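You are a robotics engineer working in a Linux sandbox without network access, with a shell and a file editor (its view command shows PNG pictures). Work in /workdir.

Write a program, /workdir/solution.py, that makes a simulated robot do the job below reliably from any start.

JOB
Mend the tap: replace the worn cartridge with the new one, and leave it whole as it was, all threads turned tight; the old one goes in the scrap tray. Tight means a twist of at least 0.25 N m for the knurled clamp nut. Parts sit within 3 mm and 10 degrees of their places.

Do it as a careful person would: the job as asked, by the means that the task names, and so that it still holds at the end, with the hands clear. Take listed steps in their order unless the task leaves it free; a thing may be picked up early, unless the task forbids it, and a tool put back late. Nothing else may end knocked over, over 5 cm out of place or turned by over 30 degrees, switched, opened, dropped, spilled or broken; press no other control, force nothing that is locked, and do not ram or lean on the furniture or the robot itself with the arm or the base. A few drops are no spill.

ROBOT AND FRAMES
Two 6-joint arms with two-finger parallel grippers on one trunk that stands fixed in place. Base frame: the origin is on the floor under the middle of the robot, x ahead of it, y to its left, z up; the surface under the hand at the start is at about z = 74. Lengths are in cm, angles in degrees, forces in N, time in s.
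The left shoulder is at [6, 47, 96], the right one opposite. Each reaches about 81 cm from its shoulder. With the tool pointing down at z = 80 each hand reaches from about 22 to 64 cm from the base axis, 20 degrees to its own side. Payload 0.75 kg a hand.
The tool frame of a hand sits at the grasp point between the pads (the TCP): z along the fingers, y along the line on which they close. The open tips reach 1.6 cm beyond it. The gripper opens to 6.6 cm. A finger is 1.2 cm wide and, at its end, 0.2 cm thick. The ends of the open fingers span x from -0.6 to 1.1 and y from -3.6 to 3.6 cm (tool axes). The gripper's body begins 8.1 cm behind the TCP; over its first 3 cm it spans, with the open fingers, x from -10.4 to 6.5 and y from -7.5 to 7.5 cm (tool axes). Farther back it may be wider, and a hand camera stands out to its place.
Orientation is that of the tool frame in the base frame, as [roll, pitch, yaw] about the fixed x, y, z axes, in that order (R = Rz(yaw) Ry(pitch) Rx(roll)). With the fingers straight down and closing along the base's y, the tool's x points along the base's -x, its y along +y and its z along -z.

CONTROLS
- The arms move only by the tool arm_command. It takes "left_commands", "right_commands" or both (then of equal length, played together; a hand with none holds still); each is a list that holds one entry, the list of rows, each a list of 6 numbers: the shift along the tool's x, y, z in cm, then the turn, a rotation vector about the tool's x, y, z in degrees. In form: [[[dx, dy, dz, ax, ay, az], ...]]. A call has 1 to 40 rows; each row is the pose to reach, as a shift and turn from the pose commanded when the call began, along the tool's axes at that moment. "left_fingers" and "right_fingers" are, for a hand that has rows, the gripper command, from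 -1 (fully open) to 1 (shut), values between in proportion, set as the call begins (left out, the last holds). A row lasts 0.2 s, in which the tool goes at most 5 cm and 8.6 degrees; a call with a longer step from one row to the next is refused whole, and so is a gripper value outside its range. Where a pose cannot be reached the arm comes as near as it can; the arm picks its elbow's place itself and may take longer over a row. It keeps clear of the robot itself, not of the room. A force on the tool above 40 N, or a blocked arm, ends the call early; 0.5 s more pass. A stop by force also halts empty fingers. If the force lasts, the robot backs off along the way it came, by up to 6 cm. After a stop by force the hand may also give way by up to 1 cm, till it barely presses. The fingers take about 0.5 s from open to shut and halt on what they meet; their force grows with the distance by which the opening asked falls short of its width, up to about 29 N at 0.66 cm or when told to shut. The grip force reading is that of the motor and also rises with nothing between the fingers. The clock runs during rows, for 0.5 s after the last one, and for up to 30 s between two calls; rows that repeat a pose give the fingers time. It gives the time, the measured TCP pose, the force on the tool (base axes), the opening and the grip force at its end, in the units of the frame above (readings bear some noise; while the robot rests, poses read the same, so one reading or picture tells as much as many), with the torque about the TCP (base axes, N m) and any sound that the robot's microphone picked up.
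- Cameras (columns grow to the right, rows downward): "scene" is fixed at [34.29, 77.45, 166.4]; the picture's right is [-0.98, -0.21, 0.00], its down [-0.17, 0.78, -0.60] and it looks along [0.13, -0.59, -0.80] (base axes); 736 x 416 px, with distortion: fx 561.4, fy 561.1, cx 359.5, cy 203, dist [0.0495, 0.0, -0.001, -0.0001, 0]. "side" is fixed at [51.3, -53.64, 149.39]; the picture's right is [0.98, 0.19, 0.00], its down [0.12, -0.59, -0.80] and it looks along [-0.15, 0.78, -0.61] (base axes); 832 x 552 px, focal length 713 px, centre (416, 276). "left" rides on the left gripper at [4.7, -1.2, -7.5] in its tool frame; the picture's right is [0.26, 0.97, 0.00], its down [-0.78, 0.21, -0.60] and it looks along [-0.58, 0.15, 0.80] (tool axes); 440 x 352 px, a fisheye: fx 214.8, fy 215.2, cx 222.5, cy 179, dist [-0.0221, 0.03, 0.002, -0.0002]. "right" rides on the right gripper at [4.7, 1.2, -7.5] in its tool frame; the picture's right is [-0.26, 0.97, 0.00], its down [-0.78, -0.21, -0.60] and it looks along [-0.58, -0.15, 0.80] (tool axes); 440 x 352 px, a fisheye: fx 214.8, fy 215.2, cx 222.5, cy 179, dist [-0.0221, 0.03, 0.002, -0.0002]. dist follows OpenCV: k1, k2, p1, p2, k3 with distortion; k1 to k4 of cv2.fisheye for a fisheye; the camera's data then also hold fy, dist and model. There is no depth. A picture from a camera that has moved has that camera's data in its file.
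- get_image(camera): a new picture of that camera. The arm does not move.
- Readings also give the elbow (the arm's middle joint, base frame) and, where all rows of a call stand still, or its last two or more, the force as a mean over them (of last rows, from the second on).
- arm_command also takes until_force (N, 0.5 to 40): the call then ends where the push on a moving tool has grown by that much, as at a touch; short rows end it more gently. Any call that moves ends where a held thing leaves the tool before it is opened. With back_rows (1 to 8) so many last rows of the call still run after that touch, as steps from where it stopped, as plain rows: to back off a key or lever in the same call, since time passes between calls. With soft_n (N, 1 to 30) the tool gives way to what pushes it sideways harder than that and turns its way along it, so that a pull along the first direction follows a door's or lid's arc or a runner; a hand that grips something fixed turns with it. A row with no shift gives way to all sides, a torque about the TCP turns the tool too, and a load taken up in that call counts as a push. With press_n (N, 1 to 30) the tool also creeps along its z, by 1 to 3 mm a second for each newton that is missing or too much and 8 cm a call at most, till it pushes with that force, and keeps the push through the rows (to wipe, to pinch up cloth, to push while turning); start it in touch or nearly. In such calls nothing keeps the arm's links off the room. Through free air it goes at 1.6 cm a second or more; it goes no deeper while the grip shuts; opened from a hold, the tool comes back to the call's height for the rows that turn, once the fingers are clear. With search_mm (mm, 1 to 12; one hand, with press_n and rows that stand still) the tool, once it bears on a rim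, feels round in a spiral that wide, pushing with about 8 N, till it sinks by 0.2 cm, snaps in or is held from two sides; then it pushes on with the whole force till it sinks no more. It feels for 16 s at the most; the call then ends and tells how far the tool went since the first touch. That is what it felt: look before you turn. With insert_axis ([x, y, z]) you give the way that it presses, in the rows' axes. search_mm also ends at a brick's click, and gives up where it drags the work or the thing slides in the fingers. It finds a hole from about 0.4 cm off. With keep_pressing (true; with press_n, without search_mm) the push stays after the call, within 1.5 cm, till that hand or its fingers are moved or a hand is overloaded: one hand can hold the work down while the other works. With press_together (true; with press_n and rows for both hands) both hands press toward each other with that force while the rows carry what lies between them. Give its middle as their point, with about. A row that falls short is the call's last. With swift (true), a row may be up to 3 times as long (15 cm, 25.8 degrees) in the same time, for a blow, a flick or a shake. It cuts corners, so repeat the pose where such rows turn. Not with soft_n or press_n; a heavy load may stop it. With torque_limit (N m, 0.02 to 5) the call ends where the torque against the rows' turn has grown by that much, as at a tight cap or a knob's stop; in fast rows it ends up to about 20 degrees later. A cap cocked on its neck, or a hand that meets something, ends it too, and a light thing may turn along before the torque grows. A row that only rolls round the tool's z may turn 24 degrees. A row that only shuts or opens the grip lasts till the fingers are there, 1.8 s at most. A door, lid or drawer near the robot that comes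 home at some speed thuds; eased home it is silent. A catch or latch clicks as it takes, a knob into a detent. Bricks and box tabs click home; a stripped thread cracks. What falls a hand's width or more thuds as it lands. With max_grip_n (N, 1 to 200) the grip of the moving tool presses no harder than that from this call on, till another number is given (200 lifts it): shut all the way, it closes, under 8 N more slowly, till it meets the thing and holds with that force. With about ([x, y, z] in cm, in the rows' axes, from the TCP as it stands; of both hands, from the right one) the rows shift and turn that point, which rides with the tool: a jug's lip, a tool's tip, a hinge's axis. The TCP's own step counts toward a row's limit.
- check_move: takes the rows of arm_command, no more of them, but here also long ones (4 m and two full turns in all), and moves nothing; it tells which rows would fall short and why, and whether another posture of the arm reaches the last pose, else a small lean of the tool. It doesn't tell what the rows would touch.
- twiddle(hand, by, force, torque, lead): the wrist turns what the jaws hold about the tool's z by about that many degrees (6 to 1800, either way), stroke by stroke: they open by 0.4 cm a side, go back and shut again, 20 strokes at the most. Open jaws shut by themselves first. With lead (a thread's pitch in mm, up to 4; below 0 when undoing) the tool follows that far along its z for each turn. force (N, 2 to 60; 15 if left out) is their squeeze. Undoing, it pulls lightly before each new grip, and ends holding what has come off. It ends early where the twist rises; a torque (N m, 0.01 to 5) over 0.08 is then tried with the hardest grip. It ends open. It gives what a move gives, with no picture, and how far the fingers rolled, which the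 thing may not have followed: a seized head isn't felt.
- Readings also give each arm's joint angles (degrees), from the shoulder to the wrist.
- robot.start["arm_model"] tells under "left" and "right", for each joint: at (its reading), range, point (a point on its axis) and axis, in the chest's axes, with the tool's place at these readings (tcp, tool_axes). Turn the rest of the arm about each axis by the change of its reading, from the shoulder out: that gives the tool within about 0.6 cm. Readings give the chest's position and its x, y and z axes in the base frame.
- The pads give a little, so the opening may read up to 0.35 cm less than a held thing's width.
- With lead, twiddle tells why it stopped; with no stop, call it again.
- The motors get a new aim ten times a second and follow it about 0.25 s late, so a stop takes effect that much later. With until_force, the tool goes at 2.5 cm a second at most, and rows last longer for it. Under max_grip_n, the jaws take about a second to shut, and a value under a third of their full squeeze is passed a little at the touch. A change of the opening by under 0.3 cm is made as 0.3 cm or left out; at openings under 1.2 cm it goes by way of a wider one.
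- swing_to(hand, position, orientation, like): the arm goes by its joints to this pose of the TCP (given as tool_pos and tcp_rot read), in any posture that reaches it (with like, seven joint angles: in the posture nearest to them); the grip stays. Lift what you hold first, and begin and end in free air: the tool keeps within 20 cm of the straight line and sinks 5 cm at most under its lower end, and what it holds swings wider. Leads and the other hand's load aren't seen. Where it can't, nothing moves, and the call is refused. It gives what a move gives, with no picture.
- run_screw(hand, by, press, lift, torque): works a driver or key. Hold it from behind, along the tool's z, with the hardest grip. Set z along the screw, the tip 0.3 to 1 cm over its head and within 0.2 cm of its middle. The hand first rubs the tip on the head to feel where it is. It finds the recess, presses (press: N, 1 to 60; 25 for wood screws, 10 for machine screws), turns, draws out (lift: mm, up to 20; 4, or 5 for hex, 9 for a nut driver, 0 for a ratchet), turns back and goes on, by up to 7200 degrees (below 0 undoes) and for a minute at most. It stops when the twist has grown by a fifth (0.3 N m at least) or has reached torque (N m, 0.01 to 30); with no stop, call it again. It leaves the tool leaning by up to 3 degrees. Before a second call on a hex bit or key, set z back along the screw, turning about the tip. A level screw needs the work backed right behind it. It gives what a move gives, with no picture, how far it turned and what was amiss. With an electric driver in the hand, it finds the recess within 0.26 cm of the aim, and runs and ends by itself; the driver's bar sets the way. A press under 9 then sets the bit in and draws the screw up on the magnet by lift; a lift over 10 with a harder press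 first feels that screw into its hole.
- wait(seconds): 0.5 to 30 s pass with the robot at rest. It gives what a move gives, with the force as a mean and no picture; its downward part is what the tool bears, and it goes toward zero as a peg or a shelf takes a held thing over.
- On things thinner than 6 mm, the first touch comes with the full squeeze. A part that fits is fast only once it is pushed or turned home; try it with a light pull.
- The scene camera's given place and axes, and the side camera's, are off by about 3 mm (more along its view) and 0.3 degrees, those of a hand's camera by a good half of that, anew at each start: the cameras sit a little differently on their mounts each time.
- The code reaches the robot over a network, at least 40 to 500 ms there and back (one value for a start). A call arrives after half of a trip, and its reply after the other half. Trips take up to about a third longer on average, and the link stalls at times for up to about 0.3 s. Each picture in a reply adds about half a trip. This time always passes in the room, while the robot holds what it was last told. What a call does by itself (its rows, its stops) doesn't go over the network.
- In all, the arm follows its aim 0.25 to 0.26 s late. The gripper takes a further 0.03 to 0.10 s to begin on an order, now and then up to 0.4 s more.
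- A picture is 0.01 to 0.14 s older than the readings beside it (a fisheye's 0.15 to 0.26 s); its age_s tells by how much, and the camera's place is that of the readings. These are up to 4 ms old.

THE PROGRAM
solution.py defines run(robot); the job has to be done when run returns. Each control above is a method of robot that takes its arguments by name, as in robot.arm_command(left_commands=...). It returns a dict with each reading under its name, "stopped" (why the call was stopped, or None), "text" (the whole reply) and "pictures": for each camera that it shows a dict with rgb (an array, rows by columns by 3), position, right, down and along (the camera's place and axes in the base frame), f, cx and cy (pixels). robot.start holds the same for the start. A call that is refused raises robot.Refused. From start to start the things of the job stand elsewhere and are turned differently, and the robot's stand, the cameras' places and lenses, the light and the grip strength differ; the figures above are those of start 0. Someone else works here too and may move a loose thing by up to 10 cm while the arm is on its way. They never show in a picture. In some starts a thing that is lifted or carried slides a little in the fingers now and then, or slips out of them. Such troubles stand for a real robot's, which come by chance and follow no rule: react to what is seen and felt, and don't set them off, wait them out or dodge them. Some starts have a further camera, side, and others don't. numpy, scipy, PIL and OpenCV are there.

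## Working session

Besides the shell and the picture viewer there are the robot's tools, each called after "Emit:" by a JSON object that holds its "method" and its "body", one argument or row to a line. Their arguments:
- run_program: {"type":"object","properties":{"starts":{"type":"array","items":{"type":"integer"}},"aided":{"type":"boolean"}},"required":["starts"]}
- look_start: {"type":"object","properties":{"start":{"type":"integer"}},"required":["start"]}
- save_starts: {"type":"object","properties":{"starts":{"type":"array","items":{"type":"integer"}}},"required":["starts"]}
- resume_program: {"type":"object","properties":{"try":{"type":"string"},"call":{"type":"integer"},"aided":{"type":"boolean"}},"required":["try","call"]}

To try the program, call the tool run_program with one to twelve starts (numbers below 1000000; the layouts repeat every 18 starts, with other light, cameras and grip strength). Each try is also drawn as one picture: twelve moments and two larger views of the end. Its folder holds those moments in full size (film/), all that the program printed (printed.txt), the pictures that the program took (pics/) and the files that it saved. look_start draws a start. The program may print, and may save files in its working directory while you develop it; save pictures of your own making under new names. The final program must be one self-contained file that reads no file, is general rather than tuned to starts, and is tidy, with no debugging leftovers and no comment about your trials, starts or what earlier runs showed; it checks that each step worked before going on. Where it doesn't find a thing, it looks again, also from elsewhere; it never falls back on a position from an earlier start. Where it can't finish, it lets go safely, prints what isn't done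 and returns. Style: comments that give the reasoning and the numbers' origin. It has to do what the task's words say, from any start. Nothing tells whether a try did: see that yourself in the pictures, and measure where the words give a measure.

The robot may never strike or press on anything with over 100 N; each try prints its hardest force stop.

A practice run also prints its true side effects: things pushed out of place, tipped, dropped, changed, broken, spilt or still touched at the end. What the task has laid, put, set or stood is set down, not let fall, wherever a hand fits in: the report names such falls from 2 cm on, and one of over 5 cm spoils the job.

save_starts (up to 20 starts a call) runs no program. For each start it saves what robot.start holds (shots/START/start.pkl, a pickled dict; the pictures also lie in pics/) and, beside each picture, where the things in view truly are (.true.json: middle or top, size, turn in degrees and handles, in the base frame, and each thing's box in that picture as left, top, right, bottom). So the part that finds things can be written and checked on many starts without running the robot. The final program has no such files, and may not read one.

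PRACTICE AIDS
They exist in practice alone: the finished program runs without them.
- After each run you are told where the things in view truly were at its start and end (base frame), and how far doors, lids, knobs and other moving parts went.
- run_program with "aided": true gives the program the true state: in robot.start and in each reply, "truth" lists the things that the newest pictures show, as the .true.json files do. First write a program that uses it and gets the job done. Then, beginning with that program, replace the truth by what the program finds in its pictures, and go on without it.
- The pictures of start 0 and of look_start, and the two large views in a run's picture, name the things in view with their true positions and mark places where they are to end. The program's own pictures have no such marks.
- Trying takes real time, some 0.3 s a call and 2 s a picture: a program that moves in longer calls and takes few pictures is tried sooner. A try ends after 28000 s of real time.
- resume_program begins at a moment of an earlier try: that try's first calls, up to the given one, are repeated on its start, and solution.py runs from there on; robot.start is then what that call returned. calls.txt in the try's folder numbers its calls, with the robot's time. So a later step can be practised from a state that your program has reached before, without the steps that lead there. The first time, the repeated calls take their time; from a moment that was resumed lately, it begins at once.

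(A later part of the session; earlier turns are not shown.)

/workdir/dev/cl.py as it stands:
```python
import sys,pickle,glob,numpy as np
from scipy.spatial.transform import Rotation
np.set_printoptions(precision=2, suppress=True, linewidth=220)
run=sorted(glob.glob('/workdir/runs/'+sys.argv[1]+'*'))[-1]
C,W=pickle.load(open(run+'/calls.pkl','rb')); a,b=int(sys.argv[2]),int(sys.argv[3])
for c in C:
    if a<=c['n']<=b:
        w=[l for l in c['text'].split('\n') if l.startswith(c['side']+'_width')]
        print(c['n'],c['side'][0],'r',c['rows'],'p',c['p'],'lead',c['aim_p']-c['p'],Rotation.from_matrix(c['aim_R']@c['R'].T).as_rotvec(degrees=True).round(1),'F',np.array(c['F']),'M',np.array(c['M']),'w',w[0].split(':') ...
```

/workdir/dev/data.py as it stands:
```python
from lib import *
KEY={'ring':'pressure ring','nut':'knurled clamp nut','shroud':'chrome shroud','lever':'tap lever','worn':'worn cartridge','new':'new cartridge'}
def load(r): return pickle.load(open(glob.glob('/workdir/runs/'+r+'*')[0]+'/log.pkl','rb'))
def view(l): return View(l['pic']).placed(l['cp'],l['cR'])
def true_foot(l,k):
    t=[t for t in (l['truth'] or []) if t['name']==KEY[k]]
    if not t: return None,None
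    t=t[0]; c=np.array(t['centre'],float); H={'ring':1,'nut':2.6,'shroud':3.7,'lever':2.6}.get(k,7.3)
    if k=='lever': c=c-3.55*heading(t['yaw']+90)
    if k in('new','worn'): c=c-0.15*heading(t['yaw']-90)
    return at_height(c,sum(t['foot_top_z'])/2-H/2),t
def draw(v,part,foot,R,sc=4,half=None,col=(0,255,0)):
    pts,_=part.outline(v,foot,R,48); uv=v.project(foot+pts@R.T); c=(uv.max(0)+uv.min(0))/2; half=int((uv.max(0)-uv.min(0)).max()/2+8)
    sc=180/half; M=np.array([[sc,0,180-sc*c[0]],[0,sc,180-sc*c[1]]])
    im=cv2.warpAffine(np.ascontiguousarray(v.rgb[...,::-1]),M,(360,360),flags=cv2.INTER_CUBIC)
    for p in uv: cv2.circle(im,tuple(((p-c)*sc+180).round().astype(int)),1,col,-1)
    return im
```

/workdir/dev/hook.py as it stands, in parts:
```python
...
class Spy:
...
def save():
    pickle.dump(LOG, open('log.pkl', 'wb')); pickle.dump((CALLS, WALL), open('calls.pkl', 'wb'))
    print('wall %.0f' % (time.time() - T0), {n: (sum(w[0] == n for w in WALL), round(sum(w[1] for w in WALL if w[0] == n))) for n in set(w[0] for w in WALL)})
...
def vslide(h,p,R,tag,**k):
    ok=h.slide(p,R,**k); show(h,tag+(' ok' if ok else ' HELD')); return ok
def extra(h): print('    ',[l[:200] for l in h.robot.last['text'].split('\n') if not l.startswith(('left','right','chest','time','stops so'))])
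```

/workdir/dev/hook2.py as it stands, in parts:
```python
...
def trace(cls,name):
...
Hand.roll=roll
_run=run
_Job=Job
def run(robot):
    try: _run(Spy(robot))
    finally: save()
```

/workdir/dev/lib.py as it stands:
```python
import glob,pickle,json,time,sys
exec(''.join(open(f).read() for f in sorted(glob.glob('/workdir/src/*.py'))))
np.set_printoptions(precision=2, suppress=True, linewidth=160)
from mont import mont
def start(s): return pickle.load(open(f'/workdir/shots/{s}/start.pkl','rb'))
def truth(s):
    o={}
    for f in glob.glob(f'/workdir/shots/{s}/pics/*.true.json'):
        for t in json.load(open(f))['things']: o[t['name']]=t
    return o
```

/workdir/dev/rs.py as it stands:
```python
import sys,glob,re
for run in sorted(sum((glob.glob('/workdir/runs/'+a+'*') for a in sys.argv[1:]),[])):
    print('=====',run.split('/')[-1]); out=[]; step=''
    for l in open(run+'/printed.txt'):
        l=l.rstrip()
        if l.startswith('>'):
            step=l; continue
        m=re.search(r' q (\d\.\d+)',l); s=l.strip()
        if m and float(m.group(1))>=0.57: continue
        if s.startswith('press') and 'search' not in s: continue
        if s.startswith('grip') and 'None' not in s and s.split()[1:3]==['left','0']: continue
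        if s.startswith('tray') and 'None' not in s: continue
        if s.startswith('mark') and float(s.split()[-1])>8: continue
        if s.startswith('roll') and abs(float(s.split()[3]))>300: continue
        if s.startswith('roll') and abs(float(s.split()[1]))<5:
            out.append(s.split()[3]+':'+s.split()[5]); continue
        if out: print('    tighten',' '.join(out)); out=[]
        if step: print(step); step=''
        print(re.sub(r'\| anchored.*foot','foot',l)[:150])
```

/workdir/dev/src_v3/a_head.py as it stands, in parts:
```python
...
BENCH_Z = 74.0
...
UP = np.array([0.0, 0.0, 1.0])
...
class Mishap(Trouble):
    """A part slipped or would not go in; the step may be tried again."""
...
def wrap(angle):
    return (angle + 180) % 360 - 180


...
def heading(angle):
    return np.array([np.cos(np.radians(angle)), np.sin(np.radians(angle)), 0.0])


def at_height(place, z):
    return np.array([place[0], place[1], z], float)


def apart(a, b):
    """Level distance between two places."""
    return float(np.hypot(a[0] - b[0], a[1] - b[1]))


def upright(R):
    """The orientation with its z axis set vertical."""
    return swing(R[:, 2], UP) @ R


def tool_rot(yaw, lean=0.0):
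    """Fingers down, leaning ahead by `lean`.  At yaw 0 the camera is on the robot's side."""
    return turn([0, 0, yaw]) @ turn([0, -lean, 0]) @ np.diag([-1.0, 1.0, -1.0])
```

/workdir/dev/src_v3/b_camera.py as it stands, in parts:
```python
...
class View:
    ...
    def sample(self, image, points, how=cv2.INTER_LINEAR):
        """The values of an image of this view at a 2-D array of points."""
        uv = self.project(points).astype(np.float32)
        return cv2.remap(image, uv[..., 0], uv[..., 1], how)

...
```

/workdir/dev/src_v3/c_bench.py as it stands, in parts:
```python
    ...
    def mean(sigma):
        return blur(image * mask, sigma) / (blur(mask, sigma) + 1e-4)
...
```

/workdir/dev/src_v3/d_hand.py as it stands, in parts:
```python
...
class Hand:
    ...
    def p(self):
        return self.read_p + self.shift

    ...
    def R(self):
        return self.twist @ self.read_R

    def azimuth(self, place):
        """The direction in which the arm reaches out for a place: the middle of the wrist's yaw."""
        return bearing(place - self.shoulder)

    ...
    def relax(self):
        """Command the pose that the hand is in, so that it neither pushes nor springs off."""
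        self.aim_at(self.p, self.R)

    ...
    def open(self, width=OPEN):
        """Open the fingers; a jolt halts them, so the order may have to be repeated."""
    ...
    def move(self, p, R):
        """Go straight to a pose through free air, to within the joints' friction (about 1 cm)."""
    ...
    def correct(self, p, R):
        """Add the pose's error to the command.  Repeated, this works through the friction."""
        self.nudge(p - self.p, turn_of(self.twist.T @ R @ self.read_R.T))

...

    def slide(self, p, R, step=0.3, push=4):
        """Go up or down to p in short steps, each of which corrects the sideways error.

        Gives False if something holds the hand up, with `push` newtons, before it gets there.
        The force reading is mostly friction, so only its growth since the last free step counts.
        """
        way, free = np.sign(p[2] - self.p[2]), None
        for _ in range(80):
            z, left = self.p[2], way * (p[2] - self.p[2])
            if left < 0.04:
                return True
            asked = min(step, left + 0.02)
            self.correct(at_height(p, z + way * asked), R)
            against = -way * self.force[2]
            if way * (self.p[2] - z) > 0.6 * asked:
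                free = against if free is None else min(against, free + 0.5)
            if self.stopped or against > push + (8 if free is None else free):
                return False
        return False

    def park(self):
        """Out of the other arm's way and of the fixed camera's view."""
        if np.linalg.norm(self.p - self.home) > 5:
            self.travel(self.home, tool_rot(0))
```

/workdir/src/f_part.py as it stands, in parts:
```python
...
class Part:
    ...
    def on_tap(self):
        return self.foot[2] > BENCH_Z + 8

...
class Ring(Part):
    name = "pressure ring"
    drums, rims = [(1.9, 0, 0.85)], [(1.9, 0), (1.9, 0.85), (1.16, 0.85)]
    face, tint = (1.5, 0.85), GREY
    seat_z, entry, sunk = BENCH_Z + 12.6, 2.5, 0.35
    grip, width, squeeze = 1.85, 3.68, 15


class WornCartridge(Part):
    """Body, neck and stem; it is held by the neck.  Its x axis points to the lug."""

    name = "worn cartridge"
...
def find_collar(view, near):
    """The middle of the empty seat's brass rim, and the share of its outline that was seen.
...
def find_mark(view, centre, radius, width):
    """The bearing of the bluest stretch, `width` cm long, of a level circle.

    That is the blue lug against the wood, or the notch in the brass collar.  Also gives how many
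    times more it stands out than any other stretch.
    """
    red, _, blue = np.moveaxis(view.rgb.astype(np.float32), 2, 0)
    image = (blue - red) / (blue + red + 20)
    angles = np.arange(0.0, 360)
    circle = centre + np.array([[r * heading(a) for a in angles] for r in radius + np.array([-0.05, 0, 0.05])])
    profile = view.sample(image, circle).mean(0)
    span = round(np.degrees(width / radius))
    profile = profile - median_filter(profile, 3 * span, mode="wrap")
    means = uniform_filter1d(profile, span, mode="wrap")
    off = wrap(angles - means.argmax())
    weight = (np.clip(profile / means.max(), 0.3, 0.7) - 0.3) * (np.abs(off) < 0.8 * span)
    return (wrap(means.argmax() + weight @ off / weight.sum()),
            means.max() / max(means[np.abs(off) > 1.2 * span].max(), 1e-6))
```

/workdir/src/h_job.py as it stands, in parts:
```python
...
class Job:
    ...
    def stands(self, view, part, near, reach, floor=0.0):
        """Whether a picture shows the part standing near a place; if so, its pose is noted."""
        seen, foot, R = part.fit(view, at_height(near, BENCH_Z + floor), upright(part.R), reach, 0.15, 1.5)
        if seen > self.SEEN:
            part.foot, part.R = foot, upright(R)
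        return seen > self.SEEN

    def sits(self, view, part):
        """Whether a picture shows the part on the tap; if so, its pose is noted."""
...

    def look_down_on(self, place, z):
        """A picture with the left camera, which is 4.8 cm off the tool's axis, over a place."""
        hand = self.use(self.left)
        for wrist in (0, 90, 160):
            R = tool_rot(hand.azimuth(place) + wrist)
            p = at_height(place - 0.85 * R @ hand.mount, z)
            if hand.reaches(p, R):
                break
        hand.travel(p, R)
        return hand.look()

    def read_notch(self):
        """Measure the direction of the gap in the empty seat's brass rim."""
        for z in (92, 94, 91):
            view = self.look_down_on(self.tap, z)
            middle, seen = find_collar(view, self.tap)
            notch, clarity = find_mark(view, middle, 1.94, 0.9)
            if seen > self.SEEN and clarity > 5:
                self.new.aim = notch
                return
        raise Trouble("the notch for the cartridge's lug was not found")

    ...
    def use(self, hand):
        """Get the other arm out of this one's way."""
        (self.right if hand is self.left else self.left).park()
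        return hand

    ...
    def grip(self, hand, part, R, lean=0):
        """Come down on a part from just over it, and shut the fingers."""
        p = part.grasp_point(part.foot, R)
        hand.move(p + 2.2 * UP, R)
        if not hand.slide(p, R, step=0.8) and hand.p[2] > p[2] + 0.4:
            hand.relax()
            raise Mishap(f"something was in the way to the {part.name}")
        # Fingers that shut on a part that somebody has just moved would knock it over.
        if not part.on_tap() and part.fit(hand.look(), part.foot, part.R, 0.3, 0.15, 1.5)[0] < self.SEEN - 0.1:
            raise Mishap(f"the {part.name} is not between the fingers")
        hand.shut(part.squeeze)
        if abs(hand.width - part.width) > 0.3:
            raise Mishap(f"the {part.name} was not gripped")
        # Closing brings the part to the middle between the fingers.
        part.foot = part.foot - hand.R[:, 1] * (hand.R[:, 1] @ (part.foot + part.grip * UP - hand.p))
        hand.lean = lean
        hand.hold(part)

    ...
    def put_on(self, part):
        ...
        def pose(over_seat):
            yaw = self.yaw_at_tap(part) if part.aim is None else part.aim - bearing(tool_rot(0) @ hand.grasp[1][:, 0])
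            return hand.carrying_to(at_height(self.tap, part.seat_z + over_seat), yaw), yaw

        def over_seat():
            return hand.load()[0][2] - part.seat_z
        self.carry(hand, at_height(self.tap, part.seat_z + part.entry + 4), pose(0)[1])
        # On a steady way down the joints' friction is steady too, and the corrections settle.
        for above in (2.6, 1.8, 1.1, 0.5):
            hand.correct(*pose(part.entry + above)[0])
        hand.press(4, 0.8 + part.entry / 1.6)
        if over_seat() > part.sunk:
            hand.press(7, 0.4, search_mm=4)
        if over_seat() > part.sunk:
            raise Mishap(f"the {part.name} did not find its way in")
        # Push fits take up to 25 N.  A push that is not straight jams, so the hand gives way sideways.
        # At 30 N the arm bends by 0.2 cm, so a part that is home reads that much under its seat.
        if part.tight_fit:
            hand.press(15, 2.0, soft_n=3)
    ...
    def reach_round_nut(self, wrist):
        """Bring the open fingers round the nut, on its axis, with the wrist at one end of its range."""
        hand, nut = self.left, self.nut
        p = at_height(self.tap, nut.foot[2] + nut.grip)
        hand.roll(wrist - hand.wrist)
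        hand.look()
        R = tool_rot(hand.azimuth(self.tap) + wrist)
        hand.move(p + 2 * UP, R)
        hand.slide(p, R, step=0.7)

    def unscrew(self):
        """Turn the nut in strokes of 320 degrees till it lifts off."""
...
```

```bash
cd /workdir/dev && cat > t25.py <<'E'
from data import *
import os,sys
for r in sorted(glob.glob('/workdir/runs/'+sys.argv[1]+'*')):
    C=pickle.load(open(r+'/calls.pkl','rb'))[0]; L=load(os.path.basename(r)); print('==',os.path.basename(r))
    for i,c in enumerate(C):
        if c['k'].get(c['side']+'_fingers')==1 and C[i-1]['rows']<=3 and not C[i-1]['k']:
            j=i-1
            while C[j]['rows']<=3 and not C[j]['k']: j-=1
            l=[l for l in L if l['n']<C[j]['n']][-1]
            if not any(k in l['tag'] for k in sys.argv[2:]): continue
            e=C[i-1]; print('%-18s'%l['tag'],e['p'][:2].round(0),' '.join('(%.2f %.2f %.1f)'%(*((k['p']-e['p'])@e['R'])[:2],k['p'][2]-e['p'][2]) for k in C[j:i-1]))
E
python3 t25.py 027 "pick_up shroud" "pick_up clamp" "take_off shroud" | head -52
```

```text
== 027_start20
pick_up clamp      [32. 36.] (-0.31 -0.16 2.6) (-0.02 -0.01 1.9) (-0.01 0.05 1.0) (0.11 -0.10 0.2) (-0.08 -0.05 0.2)
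== 027_start22
pick_up clamp      [34. 27.] (-0.31 -0.10 2.6) (-0.16 -0.01 1.7) (-0.16 -0.05 0.9)
pick_up shroud     [36. 41.] (-0.02 -0.56 3.0) (0.67 -0.03 2.0) (0.56 0.11 1.2) (0.12 0.11 0.4) (-0.04 0.00 0.0)
== 027_start24
pick_up clamp      [34. 50.] (-0.31 -0.13 2.5) (-0.07 -0.12 1.7) (-0.12 -0.01 1.0) (0.08 -0.07 0.1)
pick_up shroud     [34. 38.] (-0.81 -0.48 3.1) (-0.15 -0.24 2.2) (-0.15 0.07 1.4) (-0.15 -0.04 0.6)
== 027_start25
pick_up clamp      [41. 44.] (-0.25 0.19 2.6) (-0.11 0.08 1.8) (-0.04 0.05 1.0) (-0.02 -0.01 0.2)
pick_up shroud     [35. 25.] (-0.59 -0.18 3.5) (0.12 -0.02 2.5) (0.17 0.03 1.7) (-0.32 -0.01 1.2) (0.04 0.06 0.2)
== 027_start27
pick_up clamp      [46. 42.] (-0.32 -0.33 2.9) (-0.24 -0.18 2.1) (-0.22 -0.07 1.3) (-0.25 -0.03 0.6)
pick_up shroud     [36. 40.] (-0.01 -0.54 3.2) (0.50 -0.15 2.3) (0.55 -0.06 1.3) (0.45 0.02 0.6)
== 027_start28
pick_up clamp      [41. 44.] (0.19 -0.01 2.6) (0.30 0.13 1.8) (0.40 0.19 1.0) (0.09 0.20 0.2) (-0.11 -0.03 0.1)
pick_up shroud     [31. 36.] (-0.11 -0.72 3.2) (0.39 -0.08 2.2) (0.15 0.13 1.5) (0.07 0.12 0.6) (-0.40 -0.02 0.2)
== 027_start30
== 027_start31
pick_up clamp      [34. 34.] (-0.10 0.09 2.6) (0.06 0.07 1.9) (-0.00 0.07 1.1) (-0.01 -0.00 0.2)
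pick_up shroud     [41. 52.] (0.05 -0.71 3.2) (0.44 -0.11 2.3) (0.03 0.14 1.5) (-0.03 0.12 0.6)
== 027_start32
pick_up clamp      [35. 30.] (-0.22 0.07 2.7) (-0.13 0.07 1.9) (-0.07 0.04 1.1) (-0.04 0.01 0.3)
== 027_start33
pick_up clamp      [57. 52.] (-0.07 -0.33 3.0) (0.25 -0.09 2.0) (0.09 -0.13 1.4) (0.28 0.15 0.4) (-0.02 0.13 0.1)
pick_up shroud     [47. 52.] (-0.17 -0.75 3.3) (0.64 -0.40 2.1) (0.38 -0.10 1.4) (0.15 0.02 0.7)
== 027_start34
pick_up clamp      [51. 44.] (0.04 0.25 2.8) (0.36 0.25 1.8) (0.61 0.26 0.9) (0.19 0.23 0.2) (-0.11 0.13 0.1)
pick_up shroud     [41. 44.] (0.16 -0.52 3.2) (0.08 0.00 2.2) (0.06 -0.02 1.4) (0.08 -0.01 0.7)
== 027_start35
pick_up clamp      [34. 41.] (-0.14 -0.27 2.4) (-0.16 -0.12 1.7) (-0.18 -0.04 0.8)
pick_up clamp      [33. 40.] (-0.43 -0.20 2.9) (-0.11 -0.24 2.1) (0.02 -0.15 1.2) (0.06 -0.11 0.3) (-0.17 -0.01 0.1)
pick_up shroud     [44. 42.] (0.18 -0.68 3.4) (0.43 -0.32 2.4) (0.35 -0.26 1.5) (-0.00 -0.15 0.8) (-0.14 -0.09 0.2)
```

```bash
cd /workdir/dev && for s in 22 27 34; do grep -A7 "> take_off pressure" ../runs/027_start$s/printed.txt | grep "fit\|grip " | cut -c1-140; done; python3 cl.py 027_start22 112 118 | cut -c1-150; python3 cl.py 027_start34 106 113| cut -c1-150; echo; grep -A26 "> screw_on" ../runs/027_start28/printed.txt | cut -c1-100 | head -12;  python3 cl.py 027_start28 310 317| cut -c1-150; grep -A70 "> screw_on" ../runs/027_start28/printed.txt | cut -c1-100 | sed -n '22,45p'
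```

```text
    fit 15 pressure q 0.76 [49.54 14.81 86.68] d [-0.1   0.05  0.08] tilt 0.5 yaw -0.0 T [48.9, 15.0] y-91 t1 z86.6
    grip left 0 calls 6 w 4.15 j6 90 held None F [ 5.1 -4.1  5.3]
    fit 16 pressure q 0.78 [49.55 14.83 86.71] d [-0.08  0.06 -0.59] tilt 0.4 yaw -0.0 T [48.9, 15.0] y-91 t1 z86.6
    grip left 0 calls 7 w 3.73 j6 90 held [ 0.14 -0.02  1.6 ] F [-4.4  3.1 -0.8]
    fit 17 pressure q 0.69 [49.34 41.56 93.86] d [ 0.01 -0.01 -0.19] tilt 1.3 yaw -60.3 T [48.7, 42.0] y-151 t1 z93.7
    fit 17 pressure q 0.86 [49.42 41.6  93.7 ] d [ 0.09  0.02 -0.35] tilt 3.2 yaw -60.3 T [48.7, 42.0] y-151 t1 z93.7
    fit 15 pressure q 0.72 [49.15 15.03 86.77] d [-0.08 -0.01  0.17] tilt 0.6 yaw -0.0 T [48.9, 15.0] y-91 t1 z86.6
    grip left 0 calls 6 w 4.16 j6 86 held None F [ 4.6 -4.   1.5]
    fit 16 pressure q 0.71 [49.15 15.04 86.78] d [-0.08 -0.   -0.52] tilt 0.5 yaw -0.0 T [48.9, 15.0] y-91 t1 z86.6
    grip left 0 calls 6 w 3.99 j6 86 held None F [ 4.6 -4.2  0.7]
    fit 17 pressure q 0.73 [49.21 14.97 86.78] d [-0.01 -0.07 -0.52] tilt 0.6 yaw -0.0 T [49.0, 15.0] y-91 t1 z86.6
    grip left 0 calls 6 w 3.72 j6 86 held [ 0.26 -0.01  1.6 ] F [-1.1  0.   2.8]
    fit 18 pressure q 0.66 [58.8  39.84 94.69] d [-0.02  0.01 -0.02] tilt 1.2 yaw -60.9 T [58.6, 39.8] y-151 t1 z94.5
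    fit 18 pressure q 0.75 [58.82 39.83 94.7 ] d [-0.    0.01 -0.  ] tilt 1.7 yaw -60.9 T [58.6, 39.8] y-151 t1 z94.5
    fit 16 pressure q 0.73 [48.43 15.17 86.72] d [-0.05  0.01  0.12] tilt 0.5 yaw -0.0 T [49.0, 15.0] y-91 t1 z86.6
    grip left 0 calls 7 w 4.15 j6 91 held None F [ 4.2 -2.7  0.4]
    fit 17 pressure q 0.72 [48.43 15.19 86.67] d [-0.05  0.04 -0.63] tilt 0.4 yaw -0.0 T [49.0, 15.0] y-91 t1 z86.6
    grip left 0 calls 7 w 3.74 j6 91 held [ 0.33 -0.01  1.5 ] F [-2.8  2.5  1.6]
    fit 18 pressure q 0.85 [33.13 43.21 93.89] d [ 0.11  0.   -0.06] tilt 0.8 yaw -60.3 T [33.5, 43.1] y-151 t1 z93.9
    fit 18 pressure q 0.91 [33.15 43.21 93.88] d [ 0.12  0.   -0.08] tilt 0.5 yaw -60.3 T [33.5, 43.1] y-151 t1 z93.9
112 l r 19 p [48.98 15.98 96.53] lead [ 0.24 -0.15  0.83] [-0.7 -1.1  0.5] F [-7.8  6.3 -1.9] M [-0.06 -0.14 -0.04] w  6.6  
113 l r 4 p [49.14 15.83 93.45] lead [ 0.15 -0.05  0.36] [-0.5 -0.5  0.2] F [ 1.3 -0.4  0.9] M [0.08 0.11 0.01] w  6.6  
115 l r 3 p [49.42 15.65 91.71] lead [ 0.08 -0.19  0.33] [-0.2 -0.5  0. ] F [ 1.4 -1.   2.1] M [0.08 0.16 0.  ] w  6.6  
116 l r 2 p [49.31 15.64 90.44] lead [ 0.19 -0.31  0.8 ] [-0.7 -1.   0.1] F [-6.9  6.  -0.3] M [-0.09 -0.06 -0.03] w  6.6  
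117 l r 2 p [49.4  15.29 89.98] lead [ 0.2  -0.07  0.46] [-0.5 -0.7  0.3] F [ 0.7 -0.4  1.3] M [0.05 0.14 0.04] w  6.6  
118 l r 2 p [49.37 15.34 89.36] lead [0.25 0.11 0.28] [-0.3 -0.3  0.1] F [ 0.9 -0.8  2.3] M [ 0.03  0.11 -0.01] w  6.6  
106 l r 20 p [48.99 15.67 96.54] lead [ 0.04 -0.28  0.78] [-0.5 -0.8  0.3] F [-5.8  5.3 -2.9] M [-0.07 -0.17  0.  ] w  6.6  
107 l r 4 p [49.1  15.58 93.45] lead [-0.   -0.24  0.33] [-0.3 -0.6  0.3] F [0.7 0.2 2.6] M [ 0.12  0.11 -0.01] w  6.6  
109 l r 3 p [49.23 15.03 91.68] lead [-0.08 -0.25  0.29] [-0.6 -0.5  0.2] F [ 0.5 -0.8  2.4] M [ 0.14  0.08 -0.01] w  6.6  
110 l r 2 p [49.02 14.9  90.86] lead [-0.04 -0.31  0.31] [-0.3 -0.3 -0. ] F [ 1.8 -1.7  2.1] M [ 0.12  0.12 -0.01] w  6.6  
111 l r 2 p [48.94 14.91 90.09] lead [ 0.08 -0.37  0.28] [-0.2 -0.5 -0.2] F [ 0.4 -0.7  1.3] M [0.06 0.14 0.01] w  6.6  
112 l r 2 p [48.96 14.8  89.12] lead [ 0.18 -0.33  0.45] [-0.5 -1.  -0.2] F [-2.6  2.3  0.6] M [ 0.06  0.15 -0.02] w  6.6  
113 l r 2 p [49.25 14.63 88.59] lead [-0.02 -0.11  0.3 ] [-0.5 -0.9 -0.2] F [ 0.6 -0.1  1. ] M [0.01 0.2  0.03] w  6.6  

> screw_on n 310 t 654 wall 906
    roll -317.9 -> -317.6 Mz 0.07 p [48.38 15.42 89.2 ] F [-5.8  4.3  1.3] w 4.94
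    roll -319.7 -> -319.1 Mz 0.05 p [48.33 15.44 88.73] F [ 2.  -1.7 -0.4] w 4.89
    roll -319.6 -> -319.0 Mz 0.03 p [48.32 15.42 88.58] F [ 1.1 -1.6  0.4] w 4.89
    roll -320.1 -> -319.5 Mz 0.03 p [48.43 15.41 88.42] F [-3.5  2.8 -0.6] w 4.89
   STOP 333 stopped in row 13 (left hand): the torque grew by the amount asked
    roll -319.3 -> -166.6 Mz -0.09 p [48.2  15.47 88.36] F [-2.   2.5  0.5] w 4.97
    roll -3.0 -> -0.9 Mz 0.21 p [48.19 15.48 88.37] F [ 1.4 -1.8 -7.6] w 4.94
    roll -2.3 -> -1.6 Mz 0.29 p [48.19 15.48 88.37] F [ 0.9 -0.9 -9.7] w 4.94
    roll -1.8 -> -1.2 Mz 0.36 p [48.19 15.48 88.37] F [ 1.9 -2.  -8.8] w 4.94
    roll -1.4 -> -1.2 Mz 0.44 p [48.19 15.48 88.37] F [ 0.4 -0.7 -8. ] w 4.94
    roll -1.0 -> -1.1 Mz 0.45 p [48.18 15.49 88.38] F [ 1.  -1.9 -7.1] w 4.94
311 l r 5 p [49.04 15.63 92.92] lead [ 0.23 -0.22  2.18] [-1.6 -2.1  0.1] F [ 0.1  0.  -2.5] M [-0.01 -0.08 -0.02] w  6.59  
313 l r 4 p [48.9  15.37 90.79] lead [ 0.23 -0.16  0.91] [-0.8 -0.7 -0.2] F [-0.9  0.4  0.9] M [ 0.1   0.02 -0.02] w  6.59  
314 l r 2 p [48.89 15.26 90.13] lead [ 0.37 -0.14  0.87] [-0.8 -0.8  0.2] F [-6.2  4.7 -1.7] M [-0.04 -0.16  0.04] w  6.59  
315 l r 2 p [49.13 15.27 89.79] lead [ 0.27 -0.13  0.51] [-0.5 -0.8  0.3] F [-0.4 -0.3  2.5] M [0.12 0.16 0.  ] w  6.59  
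316 l r 2 p [49.13 15.21 89.51] lead [ 0.27 -0.07  0.79] [-0.4 -0.7  0. ] F [-3.2  2.1  1.5] M [-0.08  0.1  -0.02] w  4.94 {'max_grip_n': 15, 'left_fi
317 l r 23 p [49.17 15.31 89.4 ] lead [ 0.23 -0.17  0.77] [-0.7 -1.1 -0.5] F [-5.8  4.3  1.3] M [ 0.01 -0.12  0.07] w  4.94 {'torque_limit': 0.2} 
    roll -1.2 -> -0.9 Mz 0.42 p [48.12 15.66 88.44] F [-2.2  1.5 -5.5] w 4.86
    roll -1.1 -> -1.0 Mz 0.45 p [48.12 15.65 88.46] F [-2.   1.8 -4.2] w 4.86
    roll -1.0 -> -0.8 Mz 0.48 p [48.12 15.64 88.47] F [-2.   1.3 -4.9] w 4.86
    roll -1.0 -> -0.5 Mz 0.55 p [48.12 15.64 88.48] F [-3.7  1.2 -5.2] w 4.86
> check_seat clamp nut n 355 t 746 wall 1081
    fit 47 clamp nu q 0.81 [48.28 15.35 85.5 ] d [ 0.04 -0.04 -0.51] tilt 0.4 yaw -71.5 T [49.0, 15.
> pick_up shroud n 357 t 747 wall 1085
    fit 48 shroud q 0.84 [30.09 35.73 74.05] d [-0.    0.01  0.05] tilt 0.2 yaw -77.3 T [30.8, 35.7]
    fit 49 shroud q 0.84 [30.07 35.67 74.07] d [-0.02 -0.06  0.02] tilt 0.4 yaw -77.3 T [30.8, 35.7]
    grip left 0 calls 8 w 5.4 j6 -3 held [0.2  0.   2.47] F [-1.8  1.1  1. ]
> put_on shroud n 369 t 767 wall 1107
    fit 50 shroud q 0.74 [48.29 15.67 93.81] d [-0.03 -0.03  0.08] tilt 2.3 yaw 4.0 T [49.0, 15.4] y
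    fit 50 shroud q 0.83 [48.27 15.62 93.86] d [-0.05 -0.09  0.13] tilt 2.0 yaw 4.0 T [49.0, 15.4] y
    press 4   4s d [ 0.12 -0.08 -3.37] F [ 1.   0.1 12.3] | anchored d [-0.04  0.03  0.02] F [ 7.4 -
    press 15  {'soft_n': 3} 4s d [ 0.04 -0.02 -0.06] F [-4.   3.  17.8] | anchored d [-0.05  0.03  0
    press 30  {'soft_n': 3} 4s d [ 0.02  0.02 -1.  ] F [-1.   0.1 32. ] | anchored d [-0.04 -0.01  0
> check_seat shroud n 384 t 797 wall 1160
    fit 51 shroud q 0.67 [48.26 15.41 85.04] d [0.01 0.02 0.89] tilt 0.6 yaw 1.0 T [49.0, 15.0] y-82
> pick_up lever n 386 t 799 wall 1163
    fit 52 lever q 0.75 [39.75 33.81 73.95] d [-0.02  0.02 -0.05] tilt 0.3 yaw -1.2 T [44.1, 33.6] y
    fit 53 lever q 0.86 [39.84 33.86 73.95] d [ 0.09  0.06 -0.01] tilt 0.1 yaw -1.0 T [44.1, 33.6] y
    grip left 0 calls 8 w 4.08 j6 17 held [0.39 0.01 2.14] F [1.3 0.  5.1]
> put_on lever n 399 t 819 wall 1186
    fit 54 lever q 0.80 [48.22 15.78 94.78] d [0.06 0.03 0.01] tilt 0.1 yaw 2.7 T [52.5, 15.5] y-88 
```

```bash
cd /workdir/dev && for k in "take_off pressure" "pick_up pressure" "take_off shroud" "take_off lever" "take_off worn" "pick_up new" "pick_up clamp" "pick_up lever"; do echo -n "$k: "; for r in ../runs/02[67]*; do grep -A5 "> $k" $r/printed.txt | grep "grip left 0.*held \[" | head -1 | sed 's/.*held \[//; s/\].*//' | awk '{printf "%s/%s ", $1,$3}'; done; echo; done
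```

```text
take_off pressure: 0.12/1.71 0.3/1.59 0.22/1.57 0.19/1.63 0.27/1.63 0.14/1.6 0.24/1.51 0.3/1.42 0.26/1.6 0.34/1.33 0.35/1.58 0.47/1.66 0.32/1.59 0.21/1.77 0.33/1.5 0.27/1.49 
pick_up pressure: 0.37/1.75 0.55/1.88 0.4/1.7 0.26/1.68 0.55/1.86 0.5/1.8 0.24/1.85 0.26/1.66 0.39/1.72 0.33/1.85 0.24/1.65 0.14/1.85 0.37/1.74 0.03/1.88 0.44/1.8 
take_off shroud: 0.25/2.26 0.28/2.19 0.22/2.25 0.22/2.4 0.28/2.35 0.34/2.48 0.15/2.47 0.23/2.38 0.31/2.4 0.18/2.34 0.3/2.36 0.23/2.16 0.39/2.39 0.27/2.06 0.16/2.32 0.31/2.35 
take_off lever: 0.14/1.79 0.22/1.94 0.21/1.98 0.2/1.9 0.25/1.96 0.22/1.93 0.36/1.95 0.27/2.05 0.34/1.83 0.42/1.89 0.17/2. 0.23/1.88 0.24/1.85 0.17/1.99 0.14/1.74 0.03/1.75 
take_off worn: 0.28/4.94 0.34/5.14 0.46/5.07 0.25/5.27 0.16/5.03 0.2/5. 0.29/5.06 0.17/4.97 0.21/5.21 0.23/5.09 0.24/5.22 0.16/5.18 0.21/5.28 0.27/5.21 0.22/5.15 0.25/5.09 
pick_up new: 
pick_up clamp: 0.24/2. 0.21/2.11 0.22/2.21 0.32/2.22 0.22/2.07 0.14/2.17 0.19/2.27 0.23/2.18 -0.01/1.97 0.24/2.15 0.32/2.12 0.22/2.21 0.33/2.18 0.46/2.18 0.07/2.09 
pick_up lever: 0.24/1.97 0.17/1.96 0.35/2.11 0.36/2.04 0.48/2.1 0.16/1.99 0.26/1.95 0.39/2.14 0.44/1.96 0.21/2.02 0.09/1.86 0.18/2.17 
```

```bash
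cd /workdir/dev && cat > t22.py <<'E'
from data import *
import os
def mark2(view, centre, radius, width, image):
    angles = np.arange(0.0, 360)
    circle = centre + np.array([[r * heading(a) for a in angles] for r in radius + np.array([-0.05, 0, 0.05])])
    profile = view.sample(image, circle).mean(0)
    span = round(np.degrees(width / radius))
    profile = profile - median_filter(profile, 3 * span, mode="wrap")
    means = uniform_filter1d(profile, span, mode="wrap")
    off = wrap(angles - means.argmax())
    weight = (np.clip(profile / means.max(), 0.3, 0.7) - 0.3) * (np.abs(off) < 0.8 * span)
    return (wrap(means.argmax() + weight @ off / weight.sum()),
            means.max() / max(means[np.abs(off) > 1.2 * span].max(), 1e-6))
for r in [os.path.basename(r) for r in sorted(glob.glob('/workdir/runs/02[4-7]*'))]:
    L=load(r)
    for l in L:
        if not l['tag'].startswith(('read_notch','read_lug')): continue
        v=view(l); R_,G,B=np.moveaxis(v.rgb.astype(np.float32),2,0)
        if 'notch' in l['tag']: tap=[f for k in L for f in k.get('fits',[]) if f[0]=='Nut'][0][7]; a=(find_collar(v,tap)[0],1.94,0.9); t=180
        else: f=l['fits'][-1][7]; a=(f+3.2*UP,1.92,0.75); tt=true_foot(l,'new')[1]; t=wrap(tt['yaw']-90) if tt else 0
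        o=[mark2(v,*a,im) for im in ((B-R_)/(B+R_+20),B-G,(B-G)/(B+G+100),(B-G)/(B+G+250),np.maximum(B-G,-40))]
        if 'notch' in l['tag'] or min(x[1] for x in o)<15: print(r[4:].ljust(8),l['tag'][5:10],' | '.join('%5.1f %5.1f'%(wrap(x-t),min(c,99)) for x,c in o))
E
python3 t22.py
```

```text
start0   notch  -0.2  19.2 |   0.1  12.9 |  -0.2  12.3 |  -0.1  12.8 |  -0.2  99.0
start3   notch  -0.3  22.7 |   0.2   8.0 |  -0.5  27.1 |  -0.4  19.7 |  -0.3  99.0
start5   notch   0.4  50.1 |   0.4  11.2 |   0.2  24.1 |   0.2  22.7 |   0.2  26.9
start8   notch   0.9  37.9 |   0.8  16.0 |   0.7  53.6 |   0.6  35.8 |   0.5  38.5
start19  notch   1.0  60.2 |   0.9  10.8 |   0.8  21.9 |   0.7  13.0 |   0.7  59.4
start21  notch  -0.8  32.4 |  -0.1  12.7 |  -0.8  20.9 |  -0.6  13.2 |  -0.7  44.4
start23  notch   1.3  27.0 |   0.7   5.7 |   1.0   9.5 |   1.0   6.6 |   0.8  19.4
start29  notch   0.1  23.4 |  -0.2   5.6 |   0.1   9.7 |  -0.0   6.0 |  -0.2   7.5
start20  notch   0.7  24.1 |   0.2   8.2 |   0.3  17.5 |   0.3  11.0 |   0.3  99.0
start22  notch   0.3  15.7 |   0.2  10.1 |   0.3  14.5 |   0.2  13.5 |   0.3  99.0
start24  notch   0.0   6.7 |   0.1  21.5 |  -0.2  10.9 |  -0.2  14.7 |  -0.4  40.1
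start25  notch  -0.3  19.2 |  -0.1  19.2 |  -0.4  20.8 |  -0.3  25.4 |  -0.2  99.0
start27  notch   1.5  51.3 |   1.3  31.9 |   1.3  42.6 |   1.3  30.2 |   1.2  42.5
start28  notch   0.1  25.7 |   0.5  16.4 |   0.3  31.2 |   0.3  28.7 |   0.3  99.0
start30  notch   3.5   3.2 |  -0.5   6.8 |   0.2   6.1 |  -0.2   5.1 |  -0.3  84.3
start30  notch  14.9   4.3 |  -0.2   5.1 |   1.7   6.7 |   0.7   5.7 |  -0.2  40.7
start30  notch   1.9   2.8 |  -0.4   6.3 |   0.8   4.3 |   0.2   4.8 |   0.2  99.0
start31  notch  -1.1   5.4 |  -0.7   7.1 |  -0.8   6.0 |  -0.8   7.9 |  -0.5  81.3
start32  notch  -0.8  11.6 |  -0.3   8.8 |  -0.6  16.0 |  -0.5   9.7 |  -0.4  87.4
start33  notch  -0.2  14.7 |  -0.3  12.3 |  -0.4   7.8 |  -0.4  12.0 |  -0.3  60.1
start34  notch  -0.8  32.6 |  -0.1  11.8 |  -0.9  24.6 |  -0.7  17.6 |  -0.6  99.0
start35  notch   1.3  24.6 |   1.2  22.5 |   1.1  32.1 |   1.1  26.1 |   1.0  99.0
```

```bash
cd /workdir/dev && cat > t26.py <<'E'
from data import *
import re,os,sys
def vec(s): return np.array([float(x) for x in s.split()])
rows={}
for r in sorted(sum((glob.glob('/workdir/runs/'+a+'*') for a in sys.argv[1:]),[])):
    f=r+'/trace.txt'; T=open(f if os.path.exists(f) else r+'/printed.txt').read(); L=load(os.path.basename(r))
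    taps=[f[1] for l in L for f in l.get('fits',[]) if l['tag'].startswith('check_seat')]
    if not taps: continue
    tap=taps[0]
    for m in re.finditer(r'> put_on (\w+).*\n((?:[^>].*\n)*)',T):
        P=re.findall(r'press (\d+) (.*?) d \[(.*?)\].*anchored d \[(.*?)\].*foot \[(.*?)\]',m.group(2))
        if not P: continue
        f1=vec(P[0][4])-vec(P[0][3]); f0=f1-vec(P[0][2]); s=[p for p in P if 'search' in p[1]]
        rows.setdefault(m.group(1),[]).append('%-8s start %s after %s z %.1f %s'%(r.split('_')[-1],(f0-tap)[:2],(f1-tap)[:2],f1[2],'CAUGHT -> %s'%(vec(s[0][4])-tap)[:2] if s else ''))
for k in ('new','pressure','shroud'): print(k); print('\n'.join(rows[k]))
E
python3 t26.py 027
```

```text
new
start20  start [0.19 0.07] after [0.11 0.02] z 85.2 
start22  start [0.06 0.16] after [0.   0.03] z 84.6 
start24  start [-0.09 -0.01] after [ 0.02 -0.05] z 86.2 CAUGHT -> [0. 0.]
start25  start [ 0.01 -0.26] after [ 0.08 -0.3 ] z 86.3 CAUGHT -> [0.03 0.01]
start27  start [-0.01  0.02] after [ 0.11 -0.05] z 84.6 
start28  start [-0.08 -0.05] after [0.04 0.  ] z 84.7 
start31  start [-0.03  0.  ] after [ 0.   -0.05] z 84.6 
start32  start [-0.02 -0.03] after [0.01 0.02] z 84.6 
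start33  start [ 0.18 -0.02] after [0.11 0.07] z 85.0 
start34  start [0.1  0.08] after [0.12 0.11] z 84.8 
start35  start [0.22 0.07] after [0.2  0.02] z 86.4 CAUGHT -> [0.18 0.05]
pressure
start20  start [0.01 0.02] after [-0.    0.05] z 87.4 CAUGHT -> [-0.05  0.06]
start22  start [-0.06  0.03] after [-0.01 -0.04] z 86.4 
start24  start [ 0.01 -0.05] after [ 0.03 -0.04] z 88.6 CAUGHT -> [-0.02  0.  ]
start25  start [ 0.03 -0.03] after [ 0.1  -0.06] z 86.4 
start27  start [-0.07 -0.  ] after [ 0.12 -0.13] z 86.5 
start28  start [ 0.03 -0.05] after [ 0.03 -0.04] z 88.4 CAUGHT -> [ 0.12 -0.08]
start31  start [-0.02 -0.06] after [0.02 0.01] z 86.7 
start32  start [-0.04  0.04] after [0.01 0.01] z 86.5 
start33  start [ 0.   -0.02] after [-0.03 -0.  ] z 88.2 CAUGHT -> [-0.11  0.04]
start34  start [-0.05 -0.04] after [0.02 0.08] z 87.0 
start35  start [-0.02 -0.1 ] after [-0.04 -0.17] z 88.7 CAUGHT -> [-0.02 -0.14]
start35  start [-0.02  0.04] after [0.02 0.02] z 88.1 CAUGHT -> [-0.08  0.06]
shroud
start22  start [0.04 0.09] after [-0.03 -0.05] z 86.4 
start24  start [-0.11 -0.03] after [-0.01 -0.13] z 85.2 
start25  start [-0.04  0.07] after [-0.05 -0.11] z 85.8 
start27  start [0.1  0.07] after [0.15 0.11] z 88.0 CAUGHT -> [ 0.05 -0.14]
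start28  start [-0.03 -0.02] after [ 0.09 -0.1 ] z 85.1 
start31  start [0.05 0.05] after [0.16 0.14] z 87.8 CAUGHT -> [-0.01 -0.07]
start33  start [-0.06 -0.17] after [ 0.06 -0.14] z 85.3 
start34  start [-0.05 -0.02] after [ 0.   -0.02] z 86.3 
start35  start [-0.04  0.03] after [ 0.09 -0.06] z 85.2 
```

```bash
cd /workdir && python3 - <<'E'
p='src/f_part.py'; s=open(p).read()
s=s.replace('''    red, _, blue = np.moveaxis(view.rgb.astype(np.float32), 2, 0)
    image = (blue - red) / (blue + red + 20)
''','''    image = view.rgb[..., 2].astype(np.float32) - view.rgb[..., 1]
''')
s=s.replace('''    profile = view.sample(image, circle).mean(0)
''','''    profile = view.sample(image, circle).mean(0)
    profile = np.maximum(profile, 0.6 * np.median(profile))     # lit or shaded, yellow is yellow
''')
s=s.replace('''    grip, width, squeeze = 1.85, 3.68, 15
''','''    grip, width, squeeze = 1.85, 3.68, 15

    def grasp_point(self, foot, R):
        """On the tap the fingertips have to stay over the collar, which is wider than the ring."""
        return super().grasp_point(foot, R) + 0.25 * UP * (foot[2] > BENCH_Z + 8)
''')
open(p,'w').write(s)

p='src/d_hand.py'; s=open(p).read()
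a=s.index('    def slide(self'); b=s.index('    def park(self')
s=s[:a]+'''    def descend(self, p, R):
        """Go down to a grasp in steps, each of which corrects the sideways error.

        Gives False if something holds the hand up before it gets there.  The force reading is
        mostly friction, which swings by 5 N, so only its growth since the last free step counts.
        """
        free = None
        for _ in range(20):
            z, left = self.p[2], self.p[2] - p[2]
            if left < 0.04:
                return True
            asked = min(max(0.8, left / 3), left + 0.02)
            # From 2.8 cm down the open fingers pass the shroud, with 0.5 cm to spare.
            if left > 2.8 and abs(R[:, 1] @ (p - self.p)) > 0.25:
                asked = np.clip(left - 3.4, 0, asked)
            self.correct(at_height(p, z - asked), R)
            if z - self.p[2] > 0.6 * asked:
                free = self.force[2] if free is None else min(self.force[2], free + 1)
            if self.stopped or self.force[2] > 8 + (5 if free is None else free):
                break
        return self.p[2] < p[2] + 0.4

'''+s[b:]
open(p,'w').write(s)

p='src/h_job.py'; s=open(p).read()
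s=s.replace('''        p = part.grasp_point(part.foot, R)
        hand.move(p + 2.2 * UP, R)
        if not hand.slide(p, R, step=0.8) and hand.p[2] > p[2] + 0.4:
            hand.relax()
''','''        if not hand.descend(part.grasp_point(part.foot, R), R):
            hand.relax()
''')
s=s.replace('''        R = tool_rot(hand.azimuth(self.tap) + wrist)
        hand.move(p + 2 * UP, R)
        hand.slide(p, R, step=0.7)
''','''        R = tool_rot(hand.azimuth(self.tap) + wrist)
        hand.move(p + 3.5 * UP, R)
        if not hand.descend(p, R):
            raise Mishap("something was in the way to the clamp nut")
''')
s=s.replace('''        for above in (2.6, 1.8, 1.1, 0.5):
            hand.correct(*pose(part.entry + above)[0])
''','''        for above in (2.6, 1.8, 1.1, 0.7, 0.5, 0.35, 0.2):
            hand.correct(*pose(part.entry + above)[0])
            if above < 1 and apart(hand.load()[0], self.tap) < 0.08:
                break
''')
s=s.replace('''    def look_down_on(self, place, z):
        """A picture with the left camera, which is 4.8 cm off the tool's axis, over a place."""
        hand = self.use(self.left)
        for wrist in (0, 90, 160):
''','''    def look_down_on(self, place, z, wrists=(0, 90, 160)):
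        """A picture with the left camera, which is 4.8 cm off the tool's axis, over a place."""
        hand = self.use(self.left)
        for wrist in wrists:
''')
s=s.replace('''        for z in (92, 94, 91):
            view = self.look_down_on(self.tap, z)
''','''        for wrists in ((0, 90, 160), (-90, -160), (160,)):      # the chrome mirrors other things
            view = self.look_down_on(self.tap, 92, wrists)
''')
s=s.replace('''        if seen > self.SEEN:
            part.foot, part.R = foot, upright(R)
        return seen > self.SEEN

    def sits''','''        # The parts are much alike, and two cannot stand in one place.
        if seen <= self.SEEN or any(apart(foot, other.foot) < 3 and not other.on_tap()
                                    for other in self.parts if other is not part):
            return False
        part.foot, part.R = foot, upright(R)
        return True

    def sits''')
open(p,'w').write(s)

# dev: trace into a file, short summary on stdout
p='dev/hook2.py'; s=open(p).read()
s=s[:s.index('_run=run')]+'''_run=run
_Job=Job
import builtins,re
TRACE=[]
def print(*a,flush=False): TRACE.append(' '.join(str(x) for x in a))
def finish():
    save(); open('trace.txt','w').write('\\n'.join(TRACE)+'\\n')
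    for l in TRACE:
        if not l.startswith((' ','>','wall')): builtins.print(l[:110])
def run(robot):
    try: _run(Spy(robot))
    finally: finish()
'''
open(p,'w').write(s)
p='dev/rs.py'; s=open(p).read()
s=s.replace("import sys,glob,re","import sys,glob,re,os").replace("open(run+'/printed.txt')","open(run+('/trace.txt' if os.path.exists(run+'/trace.txt') else '/printed.txt'))")
s=s.replace("        if s.startswith('press')","        if s.startswith(('look','wall','The tap is')) or 'torque grew' in s or 'sank and' in s or (s.startswith('grip') and 'None' not in s): continue\n        if s.startswith('roll') and abs(float(s.split()[1]))>300: continue\n        if s.startswith('press')")
s=s.replace("if out: print('    tighten',' '.join(out)); out=[]","if out: print('    tighten',len(out),out[-1]); out=[]").replace(">=0.57",">=0.5").replace("if step: print(step); step=''","if step and not s.startswith('zzz'): print(step[:40]); step=''")
open(p,'w').write(s)
E
cd dev; sed -i 's/^def vslide.*$/def vslide(h,p,R,tag):/; s/ok=h.slide(p,R,\*\*k)/ok=h.descend(p,R)/' hook.py; cat > t23.py <<'E'
from data import *
import os
o=[]
for r in [os.path.basename(r) for r in sorted(glob.glob('/workdir/runs/02[4-7]*'))]:
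    L=load(r)
    for l in L:
        if not l['tag'].startswith(('read_notch','read_lug')): continue
        v=view(l)
        if 'notch' in l['tag']: tap=[f for k in L for f in k.get('fits',[]) if f[0]=='Nut'][0][7]; a=(find_collar(v,tap)[0],1.94,0.9); t=180
        else: f=l['fits'][-1][7]; a=(f+3.2*UP,1.92,0.75); tt=true_foot(l,'new')[1]; t=wrap(tt['yaw']-90) if tt else 0
        x,c=find_mark(v,*a); o.append('%s %.1f/%.0f'%(l['tag'][5],wrap(x-t),min(c,99)))
print(' | '.join(sorted(o)))
E
python3 t23.py; ./mk.sh hook.py hook2.py
```

```text
l -0.0/99 | l -0.3/99 | l -0.4/99 | l -0.4/99 | l -0.5/99 | l -0.5/99 | l -0.6/99 | l -0.9/99 | l 0.1/99 | l 0.2/99 | l 0.3/99 | l 0.3/99 | l 0.3/99 | l 0.8/99 | l 1.1/99 | l 1.2/99 | l 1.2/99 | n -0.1/16 | n -0.1/99 | n -0.1/99 | n -0.2/99 | n -0.3/99 | n -0.3/99 | n -0.3/99 | n -0.3/99 | n -0.4/99 | n -0.5/99 | n -0.7/99 | n -0.8/99 | n 0.2/99 | n 0.2/99 | n 0.3/99 | n 0.3/99 | n 0.3/99 | n 0.5/99 | n 0.6/26 | n 0.7/99 | n 1.1/99 | n 1.3/99
1657 ../solution.py
```

```bash
cd /workdir && sed -i 's/means.max() \/ max(means\[np.abs(off) > 1.2 \* span\].max(), 1e-6))/means.max() \/ max(means[np.abs(off) > 1.2 * span].max(), 2.0))/' src/f_part.py && cd dev && python3 t23.py | tr '|' '\n' | cut -d/ -f2 | sort -n | head -3 | tr '\n' ' '; ./mk.sh hook.py hook2.py
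```

```text
10  10  11  1657 ../solution.py
```

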